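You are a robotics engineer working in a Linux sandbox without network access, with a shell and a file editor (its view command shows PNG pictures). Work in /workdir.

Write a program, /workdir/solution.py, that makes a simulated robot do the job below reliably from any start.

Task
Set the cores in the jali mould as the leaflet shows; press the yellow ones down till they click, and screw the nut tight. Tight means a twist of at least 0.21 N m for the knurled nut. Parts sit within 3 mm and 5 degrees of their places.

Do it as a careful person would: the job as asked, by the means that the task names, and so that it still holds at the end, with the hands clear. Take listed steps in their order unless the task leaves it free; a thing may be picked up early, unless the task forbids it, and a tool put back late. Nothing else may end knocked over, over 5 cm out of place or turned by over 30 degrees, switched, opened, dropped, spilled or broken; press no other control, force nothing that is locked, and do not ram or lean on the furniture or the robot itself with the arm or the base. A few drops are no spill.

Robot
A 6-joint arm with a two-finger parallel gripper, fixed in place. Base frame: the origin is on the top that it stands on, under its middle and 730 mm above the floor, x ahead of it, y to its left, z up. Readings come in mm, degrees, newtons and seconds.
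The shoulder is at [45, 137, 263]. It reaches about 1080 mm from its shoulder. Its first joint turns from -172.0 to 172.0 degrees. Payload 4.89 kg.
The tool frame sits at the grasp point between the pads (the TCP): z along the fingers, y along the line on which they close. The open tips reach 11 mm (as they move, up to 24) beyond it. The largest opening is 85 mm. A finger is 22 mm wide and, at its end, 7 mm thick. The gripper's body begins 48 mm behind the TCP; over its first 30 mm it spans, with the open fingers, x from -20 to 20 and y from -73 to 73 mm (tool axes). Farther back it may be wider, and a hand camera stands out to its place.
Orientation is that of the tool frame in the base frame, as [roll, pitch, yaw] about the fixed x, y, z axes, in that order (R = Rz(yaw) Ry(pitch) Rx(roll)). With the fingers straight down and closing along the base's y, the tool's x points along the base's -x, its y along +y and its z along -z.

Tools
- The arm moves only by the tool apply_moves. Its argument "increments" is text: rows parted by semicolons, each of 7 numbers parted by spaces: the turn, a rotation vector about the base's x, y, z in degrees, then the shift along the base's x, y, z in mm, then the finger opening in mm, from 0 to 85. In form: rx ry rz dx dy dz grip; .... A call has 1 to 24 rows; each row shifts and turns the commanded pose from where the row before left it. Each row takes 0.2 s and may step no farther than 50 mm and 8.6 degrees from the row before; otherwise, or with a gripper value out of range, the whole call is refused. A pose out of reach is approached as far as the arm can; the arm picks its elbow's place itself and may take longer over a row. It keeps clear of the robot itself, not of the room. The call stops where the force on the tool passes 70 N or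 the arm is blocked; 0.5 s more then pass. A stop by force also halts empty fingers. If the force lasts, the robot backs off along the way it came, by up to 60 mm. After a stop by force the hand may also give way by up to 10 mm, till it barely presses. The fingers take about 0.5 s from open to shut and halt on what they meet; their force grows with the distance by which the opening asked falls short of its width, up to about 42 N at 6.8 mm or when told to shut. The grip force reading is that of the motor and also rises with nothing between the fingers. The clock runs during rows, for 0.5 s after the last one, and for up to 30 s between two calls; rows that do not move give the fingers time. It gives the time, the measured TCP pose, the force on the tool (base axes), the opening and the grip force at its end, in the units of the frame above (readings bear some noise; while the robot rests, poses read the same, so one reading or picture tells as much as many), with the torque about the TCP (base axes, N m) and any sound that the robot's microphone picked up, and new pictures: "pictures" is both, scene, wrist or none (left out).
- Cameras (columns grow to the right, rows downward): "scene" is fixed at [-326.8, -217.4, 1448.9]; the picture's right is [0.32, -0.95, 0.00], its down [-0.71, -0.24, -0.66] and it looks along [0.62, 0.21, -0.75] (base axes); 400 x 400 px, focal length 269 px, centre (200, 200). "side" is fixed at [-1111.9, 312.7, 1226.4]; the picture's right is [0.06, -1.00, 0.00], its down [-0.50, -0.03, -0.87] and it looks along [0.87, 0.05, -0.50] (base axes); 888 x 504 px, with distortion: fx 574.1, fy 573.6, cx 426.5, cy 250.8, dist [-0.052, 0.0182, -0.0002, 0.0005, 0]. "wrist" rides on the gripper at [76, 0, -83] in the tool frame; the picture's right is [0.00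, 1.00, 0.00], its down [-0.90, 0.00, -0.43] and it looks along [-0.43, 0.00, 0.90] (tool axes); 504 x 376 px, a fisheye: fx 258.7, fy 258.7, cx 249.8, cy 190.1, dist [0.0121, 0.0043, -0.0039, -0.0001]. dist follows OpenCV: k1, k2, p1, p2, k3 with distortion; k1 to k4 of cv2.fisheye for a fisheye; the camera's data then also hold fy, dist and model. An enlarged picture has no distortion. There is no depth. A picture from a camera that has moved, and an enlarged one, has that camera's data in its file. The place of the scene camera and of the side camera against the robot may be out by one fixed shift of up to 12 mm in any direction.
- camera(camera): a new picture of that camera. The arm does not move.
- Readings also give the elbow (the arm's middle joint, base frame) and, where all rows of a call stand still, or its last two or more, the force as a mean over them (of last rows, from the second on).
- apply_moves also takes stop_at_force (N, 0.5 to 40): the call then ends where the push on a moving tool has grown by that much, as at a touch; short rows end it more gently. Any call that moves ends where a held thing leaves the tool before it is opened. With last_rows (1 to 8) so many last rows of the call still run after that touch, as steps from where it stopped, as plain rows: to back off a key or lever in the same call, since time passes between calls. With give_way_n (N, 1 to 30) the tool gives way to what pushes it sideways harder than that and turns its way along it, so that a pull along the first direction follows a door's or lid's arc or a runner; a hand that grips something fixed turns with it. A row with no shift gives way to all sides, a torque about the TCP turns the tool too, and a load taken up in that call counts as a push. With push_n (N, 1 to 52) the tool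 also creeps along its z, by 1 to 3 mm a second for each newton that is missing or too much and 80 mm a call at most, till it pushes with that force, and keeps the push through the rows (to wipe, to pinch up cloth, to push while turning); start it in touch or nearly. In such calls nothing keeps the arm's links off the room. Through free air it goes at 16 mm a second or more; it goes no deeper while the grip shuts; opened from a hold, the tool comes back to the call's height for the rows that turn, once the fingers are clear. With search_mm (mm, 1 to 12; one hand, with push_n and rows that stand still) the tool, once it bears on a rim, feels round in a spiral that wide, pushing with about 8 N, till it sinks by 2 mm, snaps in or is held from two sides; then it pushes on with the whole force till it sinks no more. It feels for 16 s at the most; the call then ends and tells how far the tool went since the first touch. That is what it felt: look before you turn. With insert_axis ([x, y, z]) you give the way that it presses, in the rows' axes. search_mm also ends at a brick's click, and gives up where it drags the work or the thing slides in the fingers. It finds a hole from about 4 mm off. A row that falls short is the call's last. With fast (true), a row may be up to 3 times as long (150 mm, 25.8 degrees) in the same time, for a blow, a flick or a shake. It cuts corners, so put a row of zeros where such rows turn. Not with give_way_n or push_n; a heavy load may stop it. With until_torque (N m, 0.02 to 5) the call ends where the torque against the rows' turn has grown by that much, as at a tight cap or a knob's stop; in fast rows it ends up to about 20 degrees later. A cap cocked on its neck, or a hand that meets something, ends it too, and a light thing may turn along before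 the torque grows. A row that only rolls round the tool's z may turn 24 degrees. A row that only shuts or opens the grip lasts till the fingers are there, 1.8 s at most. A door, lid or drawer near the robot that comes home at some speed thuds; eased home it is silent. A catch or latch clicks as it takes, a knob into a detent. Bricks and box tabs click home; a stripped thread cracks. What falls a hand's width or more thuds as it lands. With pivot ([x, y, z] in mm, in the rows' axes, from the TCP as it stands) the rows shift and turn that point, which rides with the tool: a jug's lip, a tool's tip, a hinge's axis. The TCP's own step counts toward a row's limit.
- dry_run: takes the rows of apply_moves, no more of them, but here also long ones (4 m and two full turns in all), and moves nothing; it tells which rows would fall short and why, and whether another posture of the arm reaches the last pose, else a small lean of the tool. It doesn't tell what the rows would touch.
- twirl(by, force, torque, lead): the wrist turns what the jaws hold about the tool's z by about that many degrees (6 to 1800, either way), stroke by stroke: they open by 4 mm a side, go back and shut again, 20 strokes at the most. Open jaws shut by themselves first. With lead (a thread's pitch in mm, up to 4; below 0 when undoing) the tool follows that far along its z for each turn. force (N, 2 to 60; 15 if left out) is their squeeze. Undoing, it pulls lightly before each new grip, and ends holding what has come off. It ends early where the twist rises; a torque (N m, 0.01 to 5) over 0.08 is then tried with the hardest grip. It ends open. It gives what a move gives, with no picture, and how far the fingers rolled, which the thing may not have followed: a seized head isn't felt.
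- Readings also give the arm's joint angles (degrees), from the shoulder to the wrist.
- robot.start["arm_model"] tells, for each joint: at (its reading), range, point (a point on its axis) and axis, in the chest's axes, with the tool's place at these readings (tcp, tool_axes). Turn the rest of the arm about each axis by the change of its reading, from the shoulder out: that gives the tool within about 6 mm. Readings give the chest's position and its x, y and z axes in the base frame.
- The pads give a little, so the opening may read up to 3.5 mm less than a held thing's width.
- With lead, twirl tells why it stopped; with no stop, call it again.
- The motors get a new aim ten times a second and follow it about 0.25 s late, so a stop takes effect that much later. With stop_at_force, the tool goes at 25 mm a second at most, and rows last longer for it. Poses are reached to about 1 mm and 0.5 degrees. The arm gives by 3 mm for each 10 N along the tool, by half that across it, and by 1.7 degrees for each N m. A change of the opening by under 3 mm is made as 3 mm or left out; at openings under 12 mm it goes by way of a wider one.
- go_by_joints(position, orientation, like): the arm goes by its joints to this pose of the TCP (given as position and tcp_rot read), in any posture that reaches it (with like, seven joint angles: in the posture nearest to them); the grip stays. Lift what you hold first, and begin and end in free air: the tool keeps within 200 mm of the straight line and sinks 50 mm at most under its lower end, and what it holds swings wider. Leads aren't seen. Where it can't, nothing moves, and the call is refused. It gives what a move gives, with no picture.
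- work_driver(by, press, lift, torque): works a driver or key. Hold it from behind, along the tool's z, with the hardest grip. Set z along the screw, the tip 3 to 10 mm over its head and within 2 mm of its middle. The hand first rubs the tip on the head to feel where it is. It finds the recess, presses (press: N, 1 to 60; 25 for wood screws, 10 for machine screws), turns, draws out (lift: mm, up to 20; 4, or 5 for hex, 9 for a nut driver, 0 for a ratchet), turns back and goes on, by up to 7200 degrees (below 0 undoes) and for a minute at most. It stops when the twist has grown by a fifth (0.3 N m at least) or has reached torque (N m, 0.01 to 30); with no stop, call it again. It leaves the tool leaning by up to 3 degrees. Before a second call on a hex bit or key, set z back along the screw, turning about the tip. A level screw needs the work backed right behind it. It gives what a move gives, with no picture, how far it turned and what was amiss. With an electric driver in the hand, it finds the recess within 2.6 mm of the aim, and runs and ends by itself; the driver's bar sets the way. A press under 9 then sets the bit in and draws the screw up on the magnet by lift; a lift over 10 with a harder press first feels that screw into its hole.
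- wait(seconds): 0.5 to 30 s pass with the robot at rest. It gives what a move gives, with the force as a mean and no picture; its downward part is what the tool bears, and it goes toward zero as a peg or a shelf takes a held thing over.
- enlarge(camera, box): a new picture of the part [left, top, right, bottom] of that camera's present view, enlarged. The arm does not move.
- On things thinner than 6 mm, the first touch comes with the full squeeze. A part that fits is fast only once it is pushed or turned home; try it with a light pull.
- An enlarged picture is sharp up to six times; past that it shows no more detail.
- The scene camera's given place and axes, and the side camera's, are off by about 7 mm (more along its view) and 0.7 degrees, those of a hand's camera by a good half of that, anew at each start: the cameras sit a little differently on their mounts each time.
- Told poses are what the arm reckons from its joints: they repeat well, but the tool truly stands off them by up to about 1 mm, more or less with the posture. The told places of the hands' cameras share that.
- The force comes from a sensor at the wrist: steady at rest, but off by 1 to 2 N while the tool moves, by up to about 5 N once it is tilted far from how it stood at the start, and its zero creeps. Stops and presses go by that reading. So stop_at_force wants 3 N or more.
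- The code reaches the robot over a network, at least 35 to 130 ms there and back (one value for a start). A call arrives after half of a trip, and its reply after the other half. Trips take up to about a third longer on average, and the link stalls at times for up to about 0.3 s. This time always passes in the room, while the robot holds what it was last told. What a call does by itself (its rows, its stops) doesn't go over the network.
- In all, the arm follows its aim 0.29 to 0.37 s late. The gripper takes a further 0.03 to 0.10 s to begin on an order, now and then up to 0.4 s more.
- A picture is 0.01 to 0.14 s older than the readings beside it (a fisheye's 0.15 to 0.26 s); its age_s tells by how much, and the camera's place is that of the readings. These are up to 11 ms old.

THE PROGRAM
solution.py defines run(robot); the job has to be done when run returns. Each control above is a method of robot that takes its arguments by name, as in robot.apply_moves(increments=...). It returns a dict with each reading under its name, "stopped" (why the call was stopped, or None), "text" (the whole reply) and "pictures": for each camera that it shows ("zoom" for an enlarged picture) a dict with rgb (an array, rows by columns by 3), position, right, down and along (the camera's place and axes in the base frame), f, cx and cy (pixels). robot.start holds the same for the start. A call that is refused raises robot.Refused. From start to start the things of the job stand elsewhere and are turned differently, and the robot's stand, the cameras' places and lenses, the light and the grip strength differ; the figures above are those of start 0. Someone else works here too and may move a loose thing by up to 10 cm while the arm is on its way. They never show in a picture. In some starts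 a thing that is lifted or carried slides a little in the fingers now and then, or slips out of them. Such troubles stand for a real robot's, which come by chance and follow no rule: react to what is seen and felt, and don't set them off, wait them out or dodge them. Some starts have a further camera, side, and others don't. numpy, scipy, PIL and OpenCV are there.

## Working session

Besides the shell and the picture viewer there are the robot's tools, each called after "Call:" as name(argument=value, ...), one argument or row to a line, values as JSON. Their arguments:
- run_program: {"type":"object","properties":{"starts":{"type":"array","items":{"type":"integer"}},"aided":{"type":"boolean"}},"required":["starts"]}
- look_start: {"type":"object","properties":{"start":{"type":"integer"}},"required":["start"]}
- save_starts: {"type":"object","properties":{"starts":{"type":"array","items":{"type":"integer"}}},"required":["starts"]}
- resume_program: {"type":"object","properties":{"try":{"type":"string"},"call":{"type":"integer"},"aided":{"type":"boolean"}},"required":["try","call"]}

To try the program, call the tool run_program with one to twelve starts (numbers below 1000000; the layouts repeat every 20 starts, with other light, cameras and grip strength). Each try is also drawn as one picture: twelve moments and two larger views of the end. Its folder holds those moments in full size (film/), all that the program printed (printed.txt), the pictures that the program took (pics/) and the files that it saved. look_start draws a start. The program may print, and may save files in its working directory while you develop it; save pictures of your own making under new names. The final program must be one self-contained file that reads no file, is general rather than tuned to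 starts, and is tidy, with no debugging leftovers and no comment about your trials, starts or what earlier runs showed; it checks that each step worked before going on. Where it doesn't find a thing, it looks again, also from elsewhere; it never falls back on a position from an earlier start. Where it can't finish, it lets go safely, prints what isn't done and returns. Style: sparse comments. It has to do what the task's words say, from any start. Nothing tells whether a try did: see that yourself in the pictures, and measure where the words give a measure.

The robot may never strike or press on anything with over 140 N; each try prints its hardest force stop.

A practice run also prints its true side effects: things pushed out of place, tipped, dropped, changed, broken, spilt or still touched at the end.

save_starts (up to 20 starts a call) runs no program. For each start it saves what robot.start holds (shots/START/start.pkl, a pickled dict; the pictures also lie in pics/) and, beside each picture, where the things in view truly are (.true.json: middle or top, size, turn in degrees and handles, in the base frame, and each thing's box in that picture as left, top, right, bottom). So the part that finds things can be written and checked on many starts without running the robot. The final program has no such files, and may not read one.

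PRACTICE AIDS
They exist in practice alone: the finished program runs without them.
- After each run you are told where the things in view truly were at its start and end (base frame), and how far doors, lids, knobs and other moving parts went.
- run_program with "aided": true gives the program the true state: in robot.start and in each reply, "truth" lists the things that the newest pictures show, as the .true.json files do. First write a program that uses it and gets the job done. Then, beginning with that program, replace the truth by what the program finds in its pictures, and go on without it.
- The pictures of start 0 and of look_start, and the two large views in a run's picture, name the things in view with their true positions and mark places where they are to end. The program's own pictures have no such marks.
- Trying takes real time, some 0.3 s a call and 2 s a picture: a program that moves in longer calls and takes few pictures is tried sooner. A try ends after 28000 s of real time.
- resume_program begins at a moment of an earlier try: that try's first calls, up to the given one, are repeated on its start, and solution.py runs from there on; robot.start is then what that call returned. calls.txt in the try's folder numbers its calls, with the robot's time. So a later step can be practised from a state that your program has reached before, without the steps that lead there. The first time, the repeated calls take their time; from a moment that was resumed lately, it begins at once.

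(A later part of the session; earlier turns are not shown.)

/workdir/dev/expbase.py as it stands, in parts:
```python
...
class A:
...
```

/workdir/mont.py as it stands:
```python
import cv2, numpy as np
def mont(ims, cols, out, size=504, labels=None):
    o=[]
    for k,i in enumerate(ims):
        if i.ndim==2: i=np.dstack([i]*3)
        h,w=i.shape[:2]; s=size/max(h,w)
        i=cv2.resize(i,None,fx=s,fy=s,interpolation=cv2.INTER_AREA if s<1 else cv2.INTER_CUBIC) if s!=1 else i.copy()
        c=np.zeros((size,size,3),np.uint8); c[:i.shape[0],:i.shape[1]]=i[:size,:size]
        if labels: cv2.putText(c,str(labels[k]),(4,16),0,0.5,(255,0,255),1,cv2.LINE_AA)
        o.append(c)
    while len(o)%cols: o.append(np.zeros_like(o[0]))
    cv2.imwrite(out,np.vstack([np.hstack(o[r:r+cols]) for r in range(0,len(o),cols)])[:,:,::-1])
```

Call:
run_program(
  starts=[0],
)

```text
start 0: the program ran to its end; ended at 98 s after 74 calls; force stops 0; side effects: none; picture: runs/005_start0/film.png
truly, at the start (base frame, mm): petal core middle [689.0, -191.0, 29.0], turned -84.0 degrees; petal core middle [732.0, -395.0, 29.0], turned 122.0 degrees; petal core middle [864.0, -441.0, 29.0], turned 77.0 degrees; petal core middle [839.0, -139.0, 29.0], turned -90.0 degrees; fan core middle [281.0, -470.0, 29.0], turned -85.0 degrees; fan core middle [476.0, -91.0, 29.0], turned 176.0 degrees; fan core middle [185.0, -466.0, 29.0], turned -51.0 degrees; fan core middle [283.0, -316.0, 29.0], turned -158.0 degrees; centre core middle [267.0, -231.0, 26.0], turned 127.0 degrees; small round core middle [774.0, -262.0, 12.0], turned 61.0 degrees; small round core middle [760.0, -525.0, 12.0], turned 54.0 degrees; small round core middle [849.0, -343.0, 12.0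], turned -136.0 degrees; small round core middle [768.0, -80.0, 12.0], turned 159.0 degrees; knurled nut middle [310.0, -389.0, 8.0], turned 154.0 degrees
truly, at the end (base frame, mm): petal core middle [689.0, -191.0, 29.0], turned -84.0 degrees; petal core middle [732.0, -395.0, 29.0], turned 122.0 degrees; petal core middle [864.0, -441.0, 29.0], turned 77.0 degrees; petal core middle [839.0, -139.0, 29.0], turned -90.0 degrees; fan core middle [281.0, -470.0, 29.0], turned -85.0 degrees; fan core middle [476.0, -91.0, 29.0], turned 176.0 degrees; fan core middle [185.0, -466.0, 29.0], turned -51.0 degrees; fan core middle [283.0, -316.0, 29.0], turned -158.0 degrees; centre core middle [267.0, -231.0, 26.0], turned 127.0 degrees; small round core middle [774.0, -262.0, 12.0], turned 61.0 degrees; small round core middle [760.0, -525.0, 12.0], turned 54.0 degrees; small round core middle [849.0, -343.0, 12.0], turned -136.0 degrees; small round core middle [768.0, -80.0, 12.0], turned 159.0 degrees; knurled nut middle [310.0, -389.0, 8.0], turned 154.0 degrees; jali mould middle [500.0, -340.0, 37.0], turned 180.0 degrees
0] w 0.0 29.9 stop stopped in row 10: the force on the tool changed by as much as was asked; the commanded pose now lies on the row's line, as far along as the tool got
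t: 81.6
position: [620.0, -90.1, 24.2]
tcp_rot: [-180.0, 0.2, -179.8]
wrist_force: [-0.3, -0.2, 0.2]
torque: [0.02, -0.06, 0.0]
grip_width: 0.0
finger_force: 29.9
joint angles: [-22.8, 36.5, 0.0, 113.2, 149.9, 89.9, -23.1]
elbow: [296.0, -92.0, 605.1]
joints allow a turn about the tool's z of: [190.0, -150.0]
chest position: [0.1, -0.0, 263.1]
chest axes: [[1.0, 0.0, 0.0], [0.0, 1.0, 0.0], [0.0, 0.0, 1.0]]
stopped in row 10: the force on the tool changed by as much as was asked; the commanded pose now lies on the row's line, as far along as the tool got
still t 82.9 [619.9, -90.1, 24.2] [-180.0, 0.2, -179.8] F [0.2, -0.3, -0.1] [-0.06, -0.34, -0.06] T [0.03, 0.0, 0.01] w 0.0 30.7 stop None
-1 t 84.3 [620.0, -90.1, 24.1] [-180.0, 0.1, -179.8] F [-0.7, 0.1, 2.4] [-0.58, -0.06, 2.44] T [0.02, -0.01, 0.0] w 0.0 30.2 stop None
-1 t 85.7 [620.0, -90.1, 24.1] [-180.0, 0.1, -179.8] F [-1.2, 0.1, 5.1] [-1.21, 0.16, 5.05] T [0.07, 0.04, 0.01] w 0.0 30.3 stop None
-1 t 87.2 [620.0, -90.1, 24.1] [-180.0, 0.1, -179.8] F [-1.9, 0.8, 7.7] [-2.03, 0.46, 7.73] T [0.03, 0.07, 0.01] w 0.0 30.8 stop None
+20 t 88.6 [619.5, -90.0, 40.2] [-180.0, 0.2, -179.8] F [0.0, -0.4, -0.9] [-0.1, -0.32, -0.72] T [0.04, 0.0, 0.0] w 0.0 30.7 stop None
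+.3x t 89.9 [620.2, -89.5, 41.2] [-180.0, 0.2, -179.8] F [0.1, -0.2, -0.8] [0.14, -0.36, -0.8] T [0.02, 0.01, 0.0] w 0.0 30.8 stop None
+.3x t 91.1 [620.2, -89.5, 41.2] [-180.0, 0.2, -179.8] F [0.1, -0.3, -0.6] [0.13, -0.34, -0.79] T [0.05, 0.01, 0.0] w 0.0 30.6 stop None
+.3x t 92.3 [620.2, -89.5, 41.2] [-180.0, 0.2, -179.8] F [-0.3, -0.5, -0.7] [0.13, -0.34, -0.79] T [0.06, -0.04, 0.0] w 0.0 30.7 stop None
+.3x t 93.6 [620.2, -89.5, 41.2] [-180.0, 0.2, -179.8] F [-0.1, -0.4, -0.8] [0.1, -0.36, -0.78] T [0.05, -0.01, 0.0] w 0.0 30.3 stop None
0 t 94.6 [621.4, -90.2, 41.1] [-180.0, 0.2, -179.8] F [-0.2, -0.4, -0.9] [0.02, -0.38, -0.83] T [0.06, -0.03, 0.0] w 0.0 30.5 stop None
0 t 95.7 [621.4, -90.2, 41.2] [-180.0, 0.2, -179.8] F [-0.3, -0.5, -0.9] [-0.05, -0.39, -0.88] T [0.06, -0.03, 0.0] w 0.0 30.3 stop None
0 t 96.7 [621.4, -90.2, 41.2] [-180.0, 0.2, -179.8] F [0.0, -0.4, -1.1] [-0.07, -0.41, -0.86] T [0.07, -0.01, 0.0] w 0.0 30.2 stop None
0 t 97.8 [621.4, -90.2, 41.2] [-180.0, 0.2, -179.8] F [0.1, -0.3, -0.7] [-0.06, -0.45, -0.88] T [0.05, 0.02, 0.0] w 0.0 30.6 stop None
```

```bash
cd /workdir; d=$(ls -d runs/* | tail -1); cat $d/printed.txt; python3 -c "
import pickle
from mont import mont
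L=pickle.load(open('$d/log.pkl','rb'))
mont([l[2]['rgb'] for l in L],4,'m.png',504,[l[0] for l in L])
"
```

```text
0 t 3.4 [299.9, 560.3, 400.3] [-150.0, 0.2, 99.8] F [-0.3, -0.8, 1.4] [-0.72, -0.34, 1.59] T [0.13, -0.11, -0.03] w 85.1 0.1 stop None
0 t 4.7 [300.0, 560.3, 400.2] [-150.0, 0.1, 99.8] F [-0.3, -0.9, 1.4] [-0.29, -0.82, 1.33] T [0.14, -0.11, -0.04] w 85.1 0.1 stop None
1 t 8.5 [299.9, 560.3, 400.2] [179.7, -30.2, -169.5] F [-0.5, -0.8, 0.8] [-0.36, -0.9, 0.98] T [0.1, -0.1, -0.04] w 85.1 0.1 stop None
1 t 9.8 [299.9, 559.4, 400.3] [179.7, -29.7, -170.0] F [-0.7, -0.5, 1.0] [-0.48, -0.51, 0.85] T [0.08, -0.13, 0.0] w 85.1 0.2 stop None
2 t 11.4 [300.6, 560.8, 399.9] [-179.8, -30.0, -170.2] F [-0.3, -1.0, 1.3] [-0.43, -0.84, 1.13] T [0.15, -0.1, -0.04] w 40.5 0.1 stop None
2 t 12.6 [299.9, 559.4, 400.1] [-179.8, -30.0, -170.2] F [-0.2, -0.6, 1.0] [-0.26, -0.77, 1.2] T [0.1, -0.06, -0.03] w 40.5 0.0 stop None
3 t 14.2 [299.8, 560.2, 399.8] [-179.8, -30.0, -170.2] F [-0.3, -0.7, 1.2] [-0.39, -0.74, 1.16] T [0.12, -0.09, -0.02] w 13.7 0.0 stop None
3 t 15.4 [299.9, 560.2, 399.8] [179.6, -30.1, -170.0] F [-0.4, -0.9, 1.0] [-0.5, -0.74, 1.05] T [0.14, -0.08, -0.04] w 13.7 0.1 stop None
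4 t 17.0 [300.0, 559.9, 399.8] [-179.8, -30.0, -169.7] F [-0.5, -0.8, 1.0] [-0.43, -0.61, 0.98] T [0.12, -0.1, -0.03] w 0.0 33.9 stop None
4 t 18.3 [300.0, 559.9, 399.9] [-179.8, -30.0, -170.2] F [-0.7, -0.5, 0.9] [-0.69, -0.39, 1.04] T [0.08, -0.11, 0.01] w 0.0 34.1 stop None
would fall short: row 2 (row 2: joint 3 at its end (1 is at the shoulder); short by 621.0 mm and 0.0 degrees; no clear posture reaches the last pose from here)
{'stopped': None, 'text': 'every row is in reach', 'every row is in reach': '', 'pictures': {}}
 t 21.9 [500.4, 100.5, 330.2] [179.7, 0.3, 179.8] F [0.0, -0.3, -0.5] [0.44, -0.91, -0.76] T [0.03, 0.0, 0.0] w 85.1 0.1 stop None
 t 24.2 [620.2, -90.5, 210.5] [180.0, -0.2, -179.6] F [0.0, -0.5, -0.3] [0.57, -0.71, -0.36] T [0.08, 0.0, 0.0] w 85.1 0.0 stop None
above t 26.2 [619.3, -90.0, 34.7] [-179.9, -0.1, 179.9] F [0.0, 0.1, -0.2] [0.34, -0.37, -0.67] T [-0.03, -0.01, 0.02] w 85.1 0.0 stop None
above t 27.5 [620.3, -89.7, 34.9] [-179.9, -0.1, 179.9] F [-0.3, -0.2, -0.2] [-0.11, -0.26, -0.18] T [0.01, -0.05, 0.01] w 85.1 0.1 stop None
touch t 31.9 [619.9, -89.8, 10.9] [180.0, -0.1, 179.9] F [-0.3, -0.2, 0.7] None T [0.03, -0.03, 0.02] w 85.1 0.1 stop stopped in row 19: the force on the tool changed by as much as was asked; the commanded pose now lies on the row's line, as far along as the tool got
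t: 31.9
position: [619.9, -89.8, 10.9]
tcp_rot: [180.0, -0.1, 179.9]
wrist_force: [-0.3, -0.2, 0.7]
torque: [0.03, -0.03, 0.02]
grip_width: 85.1
finger_force: 0.1
joint angles: [-22.7, 38.2, 0.0, 113.0, 151.1, 90.1, -22.6]
elbow: [305.1, -94.9, 597.0]
joints allow a turn about the tool's z of: [190.0, -150.0]
chest position: [0.1, -0.0, 263.1]
chest axes: [[1.0, 0.0, 0.0], [0.0, 1.0, 0.0], [0.0, 0.0, 1.0]]
stopped in row 19: the force on the tool changed by as much as was asked; the commanded pose now lies on the row's line, as far along as the tool got
still t 33.1 [620.0, -89.8, 10.9] [180.0, -0.1, 179.9] F [-0.3, -0.3, 0.2] [-0.24, -0.4, 0.37] T [0.03, -0.03, 0.0] w 85.1 0.3 stop None
-1 t 34.6 [620.0, -89.8, 10.8] [180.0, -0.1, 179.9] F [-0.7, -0.2, 2.5] [-0.86, -0.24, 2.54] T [0.06, -0.03, 0.02] w 85.1 0.1 stop None
-1 t 36.0 [620.0, -89.8, 10.8] [180.0, -0.1, 179.9] F [-1.8, 0.1, 5.4] [-1.89, 0.1, 5.27] T [0.06, -0.04, 0.02] w 85.1 0.3 stop None
-1 t 37.5 [620.0, -89.8, 10.8] [180.0, -0.1, 179.9] F [-2.6, 0.4, 8.0] [-2.74, 0.38, 7.81] T [0.08, -0.01, 0.02] w 85.7 0.2 stop None
+20 t 38.9 [620.0, -89.8, 28.1] [-179.9, -0.1, 179.9] F [0.0, -0.3, -0.7] [-0.12, -0.06, -0.75] T [0.04, -0.01, -0.01] w 85.1 0.0 stop None
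above t 40.3 [620.1, -90.6, 34.5] [179.9, 0.3, 179.9] F [-0.2, -0.3, -0.8] [-0.25, -0.02, -0.73] T [0.03, -0.04, -0.02] w 60.4 0.1 stop None
above t 41.6 [619.9, -89.6, 35.5] [-179.9, -0.1, 179.9] F [-0.2, -0.4, -0.7] [-0.15, -0.37, -0.76] T [0.06, -0.04, -0.01] w 60.4 0.1 stop None
touch t 44.9 [620.2, -89.5, 18.9] [180.0, -0.1, 179.9] F [-0.4, -0.2, 0.7] None T [0.01, -0.05, 0.02] w 60.4 0.1 stop stopped in row 14: the force on the tool changed by as much as was asked; the commanded pose now lies on the row's line, as far along as the tool got
t: 44.9
position: [620.2, -89.5, 18.9]
tcp_rot: [180.0, -0.1, 179.9]
wrist_force: [-0.4, -0.2, 0.7]
torque: [0.01, -0.05, 0.02]
grip_width: 60.4
finger_force: 0.1
joint angles: [-22.7, 37.2, 0.0, 113.0, 150.1, 90.1, -22.6]
elbow: [299.9, -92.8, 601.2]
joints allow a turn about the tool's z of: [190.0, -150.0]
chest position: [0.1, -0.0, 263.1]
chest axes: [[1.0, 0.0, 0.0], [0.0, 1.0, 0.0], [0.0, 0.0, 1.0]]
stopped in row 14: the force on the tool changed by as much as was asked; the commanded pose now lies on the row's line, as far along as the tool got
still t 46.1 [620.2, -89.4, 18.9] [-179.9, -0.1, 179.9] F [-0.2, 0.0, 0.6] [-0.2, -0.17, 0.36] T [-0.02, -0.05, 0.0] w 60.4 0.1 stop None
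-1 t 47.6 [620.2, -89.5, 18.8] [180.0, -0.1, 179.9] F [-0.8, -0.4, 2.7] [-0.87, -0.26, 2.53] T [0.06, -0.04, 0.02] w 60.4 0.4 stop None
-1 t 49.0 [620.2, -89.5, 18.8] [180.0, -0.1, 179.9] F [-1.8, 0.2, 5.5] [-1.75, 0.23, 5.31] T [0.05, -0.04, 0.01] w 60.4 0.5 stop None
-1 t 50.4 [620.2, -89.6, 18.7] [180.0, -0.1, 179.9] F [-2.7, 0.4, 7.5] [-2.49, 0.43, 7.73] T [0.05, -0.04, 0.02] w 60.8 1.3 stop None
+20 t 51.9 [620.2, -89.6, 36.1] [-179.9, -0.1, 179.9] F [0.5, 0.1, -0.7] [0.04, 0.04, -0.57] T [-0.03, 0.07, 0.0] w 60.4 0.1 stop None
above t 53.3 [620.3, -89.6, 35.1] [-179.9, -0.1, 179.9] F [0.4, -0.1, -0.6] [0.21, -0.02, -0.64] T [0.02, 0.05, 0.0] w 40.5 0.0 stop None
above t 54.6 [619.6, -90.8, 35.0] [179.4, 0.2, -179.6] F [0.2, -0.2, -0.9] [0.29, -0.02, -0.73] T [0.02, 0.02, -0.01] w 40.5 0.1 stop None
touch t 57.2 [619.8, -90.6, 22.7] [-180.0, 0.2, -179.8] F [0.1, -0.3, -0.1] None T [0.05, 0.02, 0.01] w 40.5 0.1 stop stopped in row 11: the force on the tool changed by as much as was asked; the commanded pose now lies on the row's line, as far along as the tool got
t: 57.2
position: [619.8, -90.6, 22.7]
tcp_rot: [-180.0, 0.2, -179.8]
wrist_force: [0.1, -0.3, -0.1]
torque: [0.05, 0.02, 0.01]
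grip_width: 40.5
finger_force: 0.1
joint angles: [-22.9, 36.7, 0.0, 113.2, 150.1, 89.9, -23.1]
elbow: [296.9, -92.0, 604.0]
joints allow a turn about the tool's z of: [190.0, -150.0]
chest position: [0.1, -0.0, 263.1]
chest axes: [[1.0, 0.0, 0.0], [0.0, 1.0, 0.0], [0.0, 0.0, 1.0]]
stopped in row 11: the force on the tool changed by as much as was asked; the commanded pose now lies on the row's line, as far along as the tool got
still t 58.5 [619.8, -90.6, 22.7] [-180.0, 0.2, -179.8] F [0.3, 0.0, 0.0] [0.23, -0.16, -0.16] T [0.01, 0.02, 0.01] w 40.5 0.0 stop None
-1 t 59.9 [619.8, -90.6, 22.7] [-180.0, 0.2, -179.8] F [-0.4, 0.0, 2.6] [-0.39, -0.07, 2.35] T [0.02, 0.05, 0.0] w 40.5 0.0 stop None
-1 t 61.4 [619.8, -90.6, 22.6] [-180.0, 0.1, -179.8] F [-1.0, 0.2, 5.0] [-1.1, 0.29, 4.95] T [0.04, 0.09, 0.01] w 40.5 0.1 stop None
-1 t 62.8 [619.8, -90.7, 22.6] [-180.0, 0.1, -179.8] F [-1.7, 0.5, 7.4] [-1.85, 0.36, 7.54] T [0.05, 0.11, -0.01] w 40.5 0.5 stop None
+20 t 64.2 [619.5, -90.8, 39.2] [-180.0, 0.2, -179.8] F [0.1, 0.1, -0.6] [-0.18, -0.01, -0.63] T [-0.02, 0.0, 0.0] w 40.5 0.1 stop None
above t 65.7 [620.2, -90.2, 35.7] [-179.9, -0.3, 179.7] F [0.2, 0.0, -0.3] [0.02, -0.09, -0.39] T [0.0, 0.03, 0.01] w 20.3 0.0 stop None
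above t 66.9 [619.8, -89.2, 34.7] [180.0, 0.2, -179.8] F [0.1, -0.3, -0.5] [-0.09, -0.4, -0.46] T [0.04, 0.0, 0.0] w 20.3 0.1 stop None
touch t 69.4 [619.9, -89.0, 24.3] [180.0, 0.2, -179.8] F [0.2, -0.2, -0.1] None T [0.01, 0.02, 0.0] w 20.3 0.1 stop stopped in row 10: the force on the tool changed by as much as was asked; the commanded pose now lies on the row's line, as far along as the tool got
t: 69.4
position: [619.9, -89.0, 24.3]
tcp_rot: [180.0, 0.2, -179.8]
wrist_force: [0.2, -0.2, -0.1]
torque: [0.01, 0.02, 0.0]
grip_width: 20.3
finger_force: 0.1
joint angles: [-22.8, 36.5, 0.0, 113.3, 149.9, 89.9, -23.0]
elbow: [296.0, -91.0, 604.9]
joints allow a turn about the tool's z of: [190.0, -150.0]
chest position: [0.1, -0.0, 263.1]
chest axes: [[1.0, 0.0, 0.0], [0.0, 1.0, 0.0], [0.0, 0.0, 1.0]]
stopped in row 10: the force on the tool changed by as much as was asked; the commanded pose now lies on the row's line, as far along as the tool got
still t 70.7 [619.9, -89.0, 24.3] [180.0, 0.2, -179.8] F [0.1, -0.1, 0.1] [0.01, -0.11, -0.08] T [-0.01, -0.01, 0.0] w 20.3 0.0 stop None
-1 t 72.1 [619.9, -89.1, 24.2] [180.0, 0.1, -179.8] F [-0.5, 0.0, 2.4] [-0.53, 0.06, 2.42] T [0.01, 0.03, 0.01] w 20.3 0.4 stop None
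-1 t 73.5 [619.9, -89.1, 24.2] [180.0, 0.1, -179.8] F [-1.2, 0.6, 4.9] [-1.2, 0.41, 4.98] T [-0.02, 0.04, 0.01] w 20.3 0.1 stop None
-1 t 75.0 [619.9, -89.1, 24.2] [180.0, 0.1, -179.8] F [-1.9, 0.8, 7.6] [-1.96, 0.69, 7.63] T [0.0, 0.07, 0.01] w 20.3 0.2 stop None
+20 t 76.4 [620.1, -89.2, 41.0] [180.0, 0.2, -179.8] F [0.0, -0.1, -0.6] [-0.14, -0.24, -0.58] T [0.0, 0.0, -0.01] w 20.3 0.0 stop None
above t 77.9 [620.1, -90.3, 35.0] [-179.9, -0.3, 179.7] F [-0.4, -0.4, -0.1] [-0.1, -0.32, -0.42] T [0.05, -0.05, 0.01] w 0.0 30.8 stop None
above t 79.1 [620.0, -90.3, 35.0] [-180.0, 0.2, -179.8] F [0.0, -0.3, -0.3] [-0.1, -0.22, -0.23] T [0.04, -0.01, 0.01] w 0.0 30.4 stop None
touch t 81.6 [620.0, -90.1, 24.2] [-180.0, 0.2, -179.8] F [-0.3, -0.2, 0.2] None T [0.02, -0.06, 0.0] w 0.0 29.9 stop stopped in row 10: the force on the tool changed by as much as was asked; the commanded pose now lies on the row's line, as far along as the tool got
t: 81.6
position: [620.0, -90.1, 24.2]
tcp_rot: [-180.0, 0.2, -179.8]
wrist_force: [-0.3, -0.2, 0.2]
torque: [0.02, -0.06, 0.0]
grip_width: 0.0
finger_force: 29.9
joint angles: [-22.8, 36.5, 0.0, 113.2, 149.9, 89.9, -23.1]
elbow: [296.0, -92.0, 605.1]
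joints allow a turn about the tool's z of: [190.0, -150.0]
chest position: [0.1, -0.0, 263.1]
chest axes: [[1.0, 0.0, 0.0], [0.0, 1.0, 0.0], [0.0, 0.0, 1.0]]
stopped in row 10: the force on the tool changed by as much as was asked; the commanded pose now lies on the row's line, as far along as the tool got
still t 82.9 [619.9, -90.1, 24.2] [-180.0, 0.2, -179.8] F [0.2, -0.3, -0.1] [-0.06, -0.34, -0.06] T [0.03, 0.0, 0.01] w 0.0 30.7 stop None
-1 t 84.3 [620.0, -90.1, 24.1] [-180.0, 0.1, -179.8] F [-0.7, 0.1, 2.4] [-0.58, -0.06, 2.44] T [0.02, -0.01, 0.0] w 0.0 30.2 stop None
-1 t 85.7 [620.0, -90.1, 24.1] [-180.0, 0.1, -179.8] F [-1.2, 0.1, 5.1] [-1.21, 0.16, 5.05] T [0.07, 0.04, 0.01] w 0.0 30.3 stop None
-1 t 87.2 [620.0, -90.1, 24.1] [-180.0, 0.1, -179.8] F [-1.9, 0.8, 7.7] [-2.03, 0.46, 7.73] T [0.03, 0.07, 0.01] w 0.0 30.8 stop None
+20 t 88.6 [619.5, -90.0, 40.2] [-180.0, 0.2, -179.8] F [0.0, -0.4, -0.9] [-0.1, -0.32, -0.72] T [0.04, 0.0, 0.0] w 0.0 30.7 stop None
+.3x t 89.9 [620.2, -89.5, 41.2] [-180.0, 0.2, -179.8] F [0.1, -0.2, -0.8] [0.14, -0.36, -0.8] T [0.02, 0.01, 0.0] w 0.0 30.8 stop None
+.3x t 91.1 [620.2, -89.5, 41.2] [-180.0, 0.2, -179.8] F [0.1, -0.3, -0.6] [0.13, -0.34, -0.79] T [0.05, 0.01, 0.0] w 0.0 30.6 stop None
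+.3x t 92.3 [620.2, -89.5, 41.2] [-180.0, 0.2, -179.8] F [-0.3, -0.5, -0.7] [0.13, -0.34, -0.79] T [0.06, -0.04, 0.0] w 0.0 30.7 stop None
+.3x t 93.6 [620.2, -89.5, 41.2] [-180.0, 0.2, -179.8] F [-0.1, -0.4, -0.8] [0.1, -0.36, -0.78] T [0.05, -0.01, 0.0] w 0.0 30.3 stop None
0 t 94.6 [621.4, -90.2, 41.1] [-180.0, 0.2, -179.8] F [-0.2, -0.4, -0.9] [0.02, -0.38, -0.83] T [0.06, -0.03, 0.0] w 0.0 30.5 stop None
0 t 95.7 [621.4, -90.2, 41.2] [-180.0, 0.2, -179.8] F [-0.3, -0.5, -0.9] [-0.05, -0.39, -0.88] T [0.06, -0.03, 0.0] w 0.0 30.3 stop None
0 t 96.7 [621.4, -90.2, 41.2] [-180.0, 0.2, -179.8] F [0.0, -0.4, -1.1] [-0.07, -0.41, -0.86] T [0.07, -0.01, 0.0] w 0.0 30.2 stop None
0 t 97.8 [621.4, -90.2, 41.2] [-180.0, 0.2, -179.8] F [0.1, -0.3, -0.7] [-0.06, -0.45, -0.88] T [0.05, 0.02, 0.0] w 0.0 30.6 stop None
```

View /workdir/m.png

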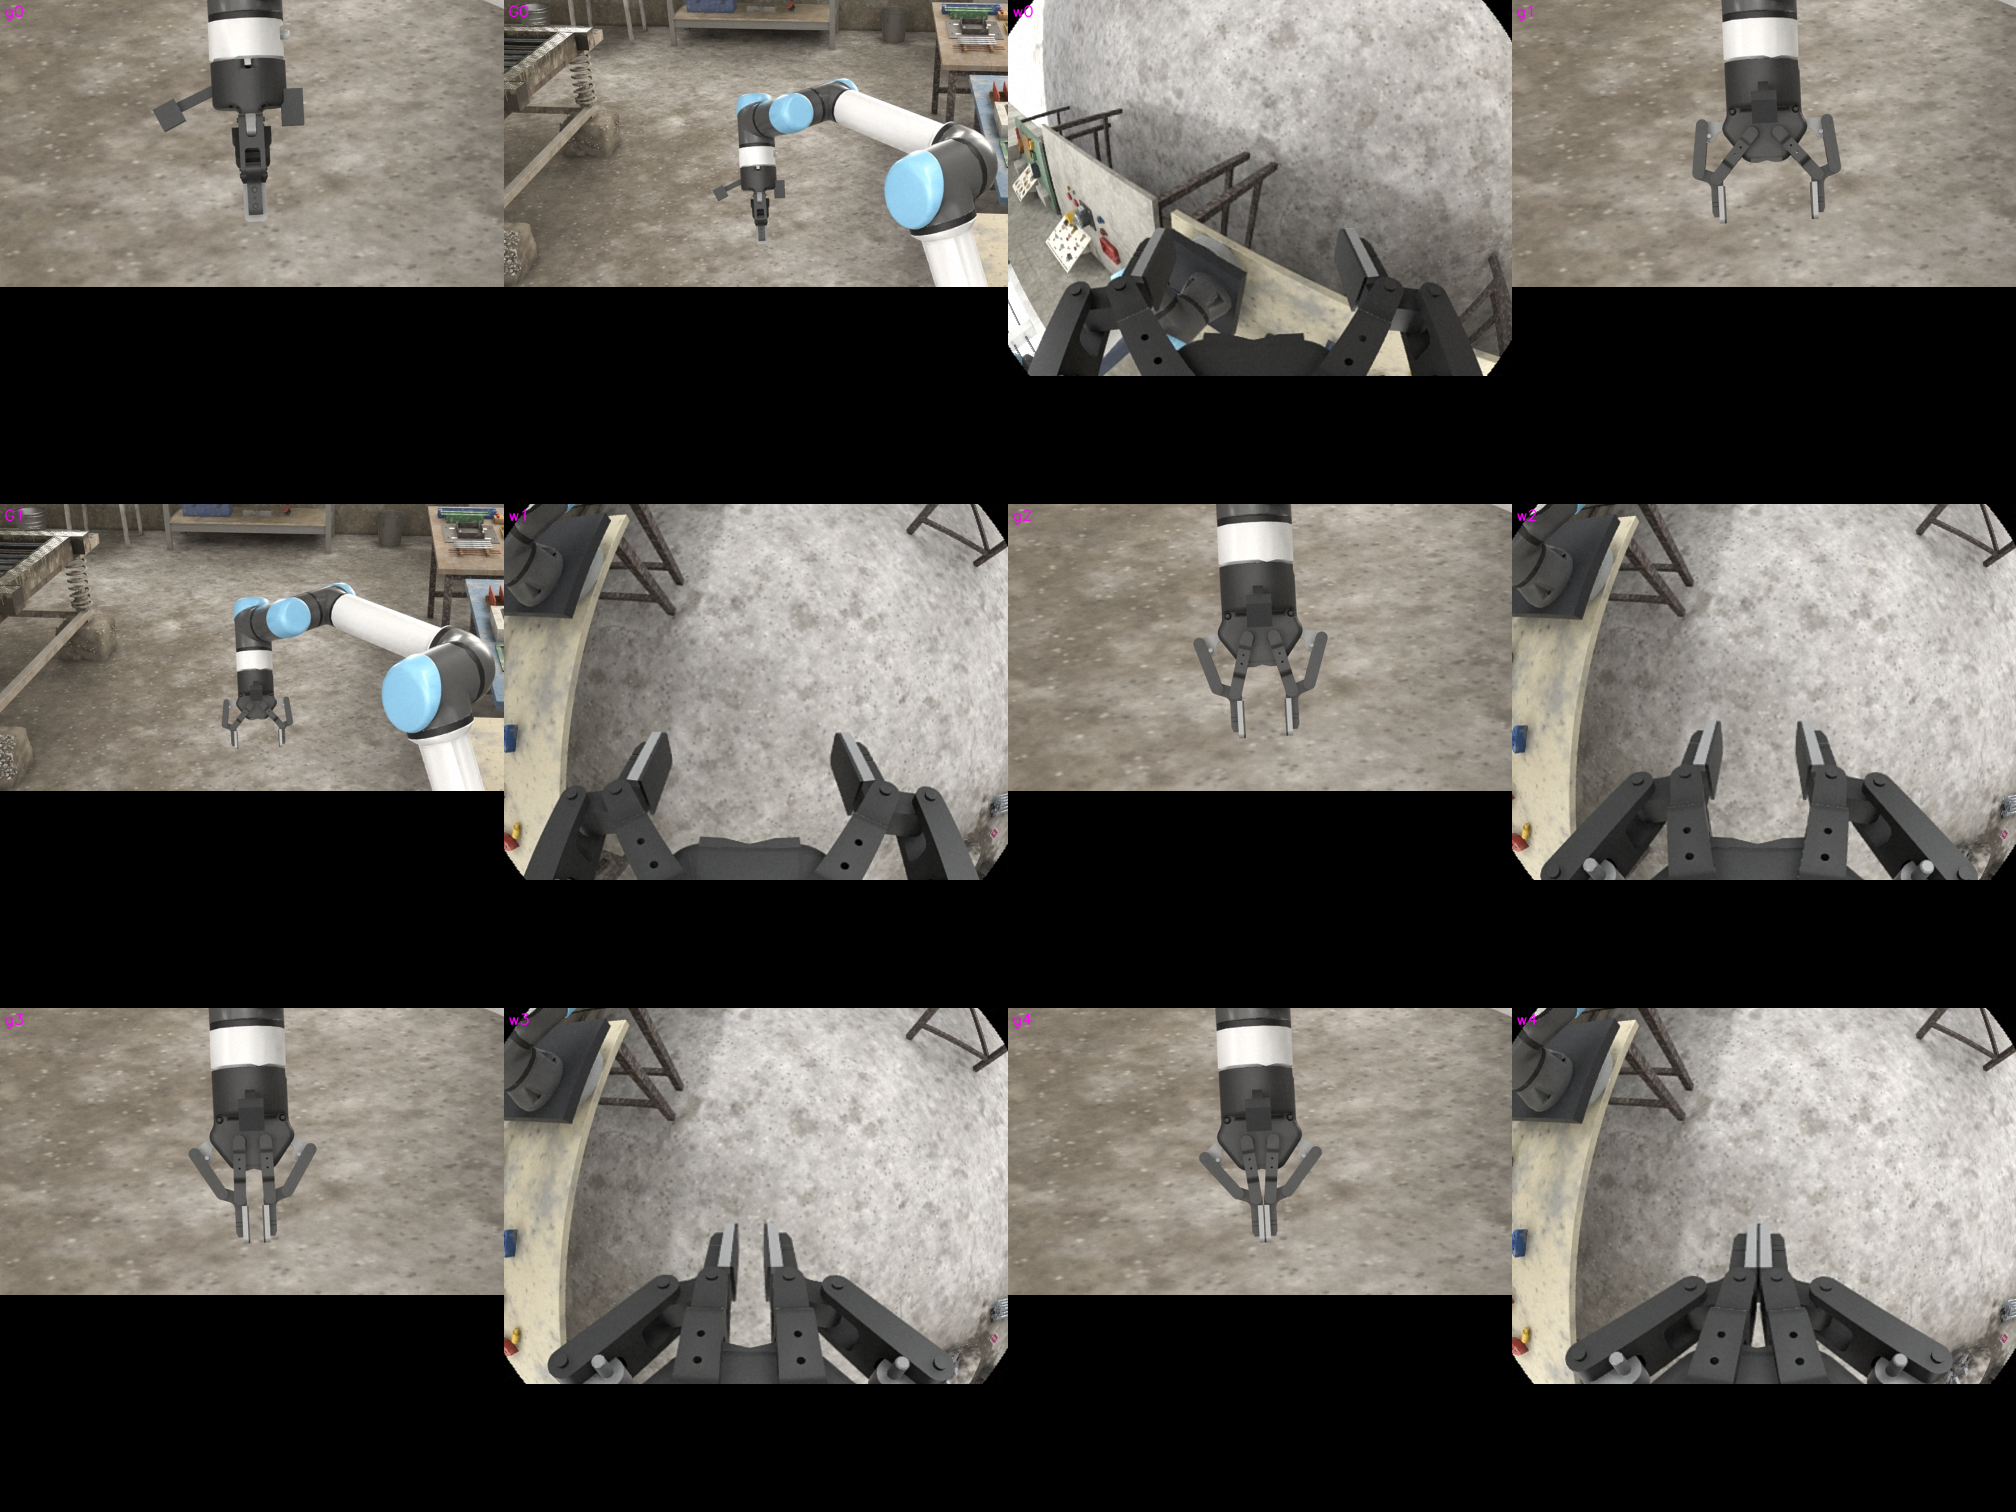

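```bash
cd /workdir; cat > an3.py <<'EOF'
import pickle, numpy as np, cv2
from scipy.spatial.transform import Rotation as Rot
L=pickle.load(open('runs/005_start0/log.pkl','rb'))
def proj(w,P):
    C=np.array([w['right'],w['down'],w['along']]); v=(P-w['position'])@C.T
    return v[...,:2]/v[...,2:]*w['f']+[w['cx']-.5,w['cy']-.5]
ims=[]
for tag,r,w in L:
    if tag not in ('g0','g1','g2','g3'): continue
    R=Rot.from_euler('xyz',r['tcp_rot'],degrees=True).as_matrix()
    s=0.4; a=np.arange(-100,100,s); b=np.arange(-220,50,s); A,B=np.meshgrid(a,b)
    ax=R[:,0] if tag=='g0' else R[:,1]
    off={'g0':(0,0)}.get(tag,(0,0))
    P=r['position']+A[...,None]*ax+B[...,None]*R[:,2]
    uv=proj(w,P).astype(np.float32)
    im=cv2.remap(w['rgb'],uv[...,0],uv[...,1],cv2.INTER_CUBIC)
    im=(255*(im/255.)**0.7).astype(np.uint8)
    for t in range(-220,100,10):
        c=(255,0,0) if t%50==0 else (0,160,160)
        i=int(round((t+100)/s)); j=int(round((t+220)/s))
        if 0<=i<im.shape[1]: im[::3,i]=c
        if 0<=j<im.shape[0]: im[j,::3]=c
    ims.append(im)
cv2.imwrite('m.png',np.hstack(ims)[:,:,::-1])
EOF
python3 an3.py
```

```text
(no output)
```

View /workdir/m.png

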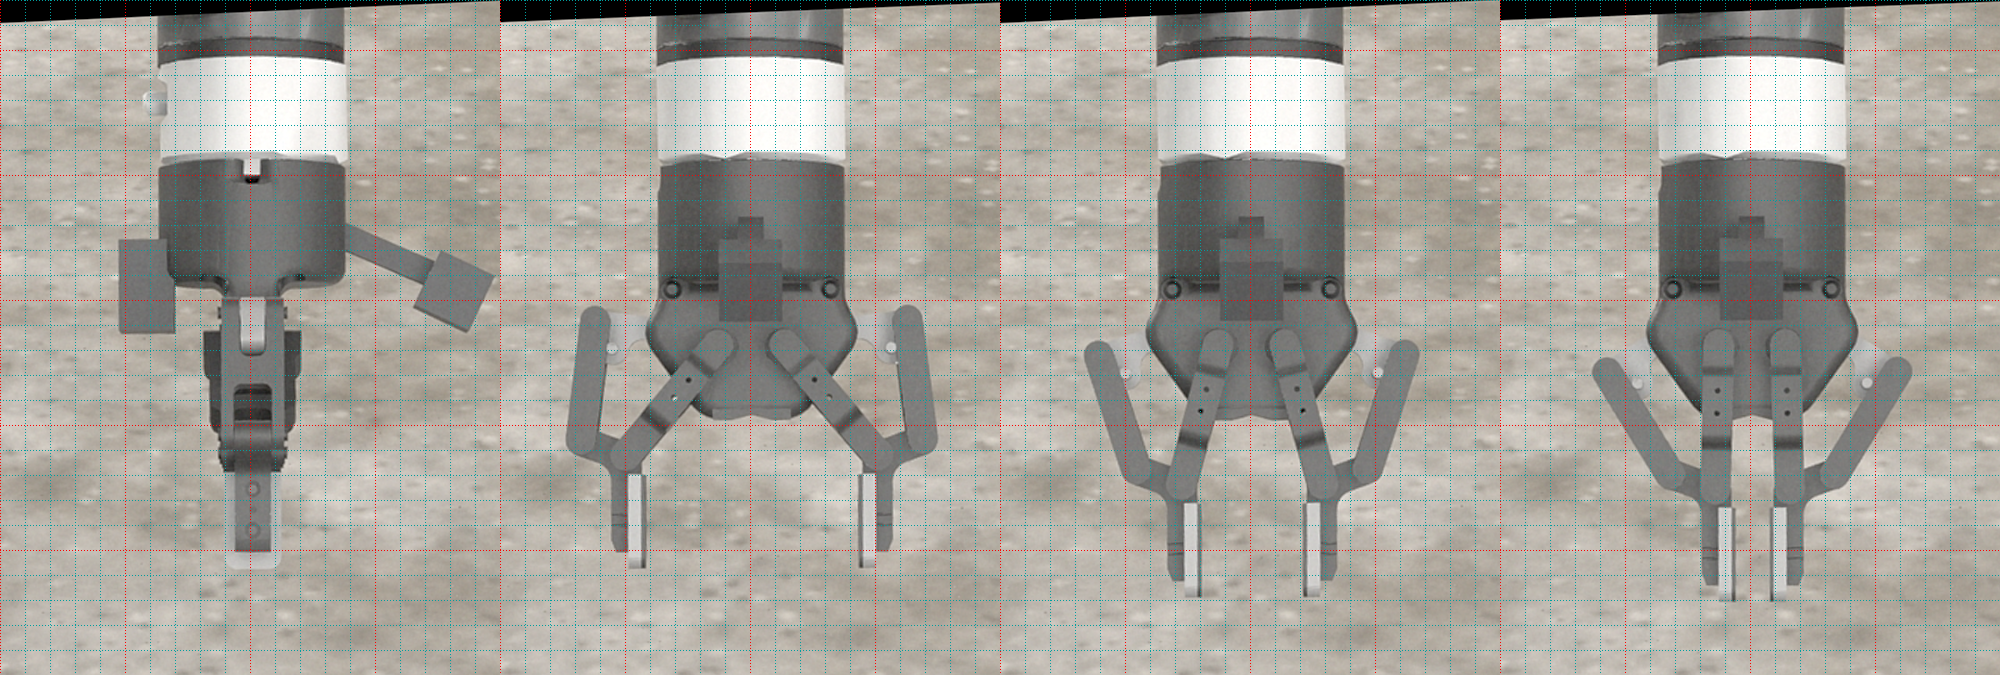

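```bash
cd /workdir; cat > an4.py <<'EOF'
import pickle, numpy as np, cv2
from scipy.spatial.transform import Rotation as Rot
L=pickle.load(open('runs/004_start1/log.pkl','rb'))
hx=np.array([0.2,-2.0,2.0,0.03,0.2,-0.3])
def cam(w):
    C=np.array([w['right'],w['down'],w['along']]).T; p=w['position']+C@hx[:3]
    return C@Rot.from_rotvec(hx[3:],degrees=True).as_matrix(),p
def proj(w,P):
    C,p=cam(w); v=(P-p)@C
    return v[...,:2]/v[...,2:]*w['f']+[w['cx']-.5,w['cy']-.5]
def rect(w,o,ea,eb,ra,rb,s,step=5):
    a=np.arange(*ra,s); b=np.arange(*rb,s)[::-1]; A,B=np.meshgrid(a,b)
    uv=proj(w,np.array(o)+A[...,None]*ea+B[...,None]*eb).astype(np.float32)
    im=cv2.remap(w['rgb'],uv[...,0],uv[...,1],cv2.INTER_CUBIC)
    for t in range(-500,500,step):
        c=(255,0,0) if t%(step*4)==0 else (0,160,160)
        i=int(round((t-a[0])/s)); j=int(round((b[0]-t)/s))
        if 0<=i<im.shape[1]: im[::4,i]=c
        if 0<=j<im.shape[0]: im[j,::4]=c
    return im
X,Y,Z=np.eye(3)
from mont import mont
M=np.array([550.1,-340.4,0])
ims=[rect(L[18][2],M,Y,Z,(-40,40),(0,80),.12), rect(L[25][2],M,np.array([.866,.5,0]),Z,(-40,40),(0,80),.12),
     rect(L[16][2],M+[0,-54,0],Y,Z,(-20,20),(0,40),.06), rect(L[17][2],M+[0,54,0],Y,Z,(-20,20),(0,40),.06),
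     rect(L[17][2],M+[125,100,0],Y,Z,(-40,40),(0,80),.12), rect(L[23][2],M+[100,-125,0],X,Z,(-40,40),(0,80),.12)]
mont(ims,3,'m.png',666)
# leaflet
import json,glob
w=json.load(open('runs/003_start1/pics/003_zoom.json')); w={k:np.array(v) if isinstance(v,list) else v for k,v in w.items()}
C,p=cam(w)
from scipy.optimize import least_squares
px=np.array([[68,630-504],[438,629.5-504],[483,914-504],[15,914-504.]])
def f(x):
    R=Rot.from_euler('xz',[x[3],x[2]],degrees=True).as_matrix()
    P=np.array([[-210,0,0],[210,0,0],[210,-x[4],0],[-210,-x[4],0]])@R.T+[x[0],x[1],x[5]]
    return np.r_[(proj(w,P)-px).ravel(),P[3,2]-265]
o=least_squares(f,[554,-575,0,-55,320,2]); print(o.x,o.fun)
EOF
python3 an4.py
```

```text
[ 5.53130827e+02 -5.74384951e+02  4.10258995e-01 -6.12106721e+01
  2.98164462e+02  8.02576847e+00] [-1.53711482 -0.62451949 -1.5548702   0.61102658  0.05270767 -0.19183578
  2.43081738 -2.58680109  4.33602936]
```

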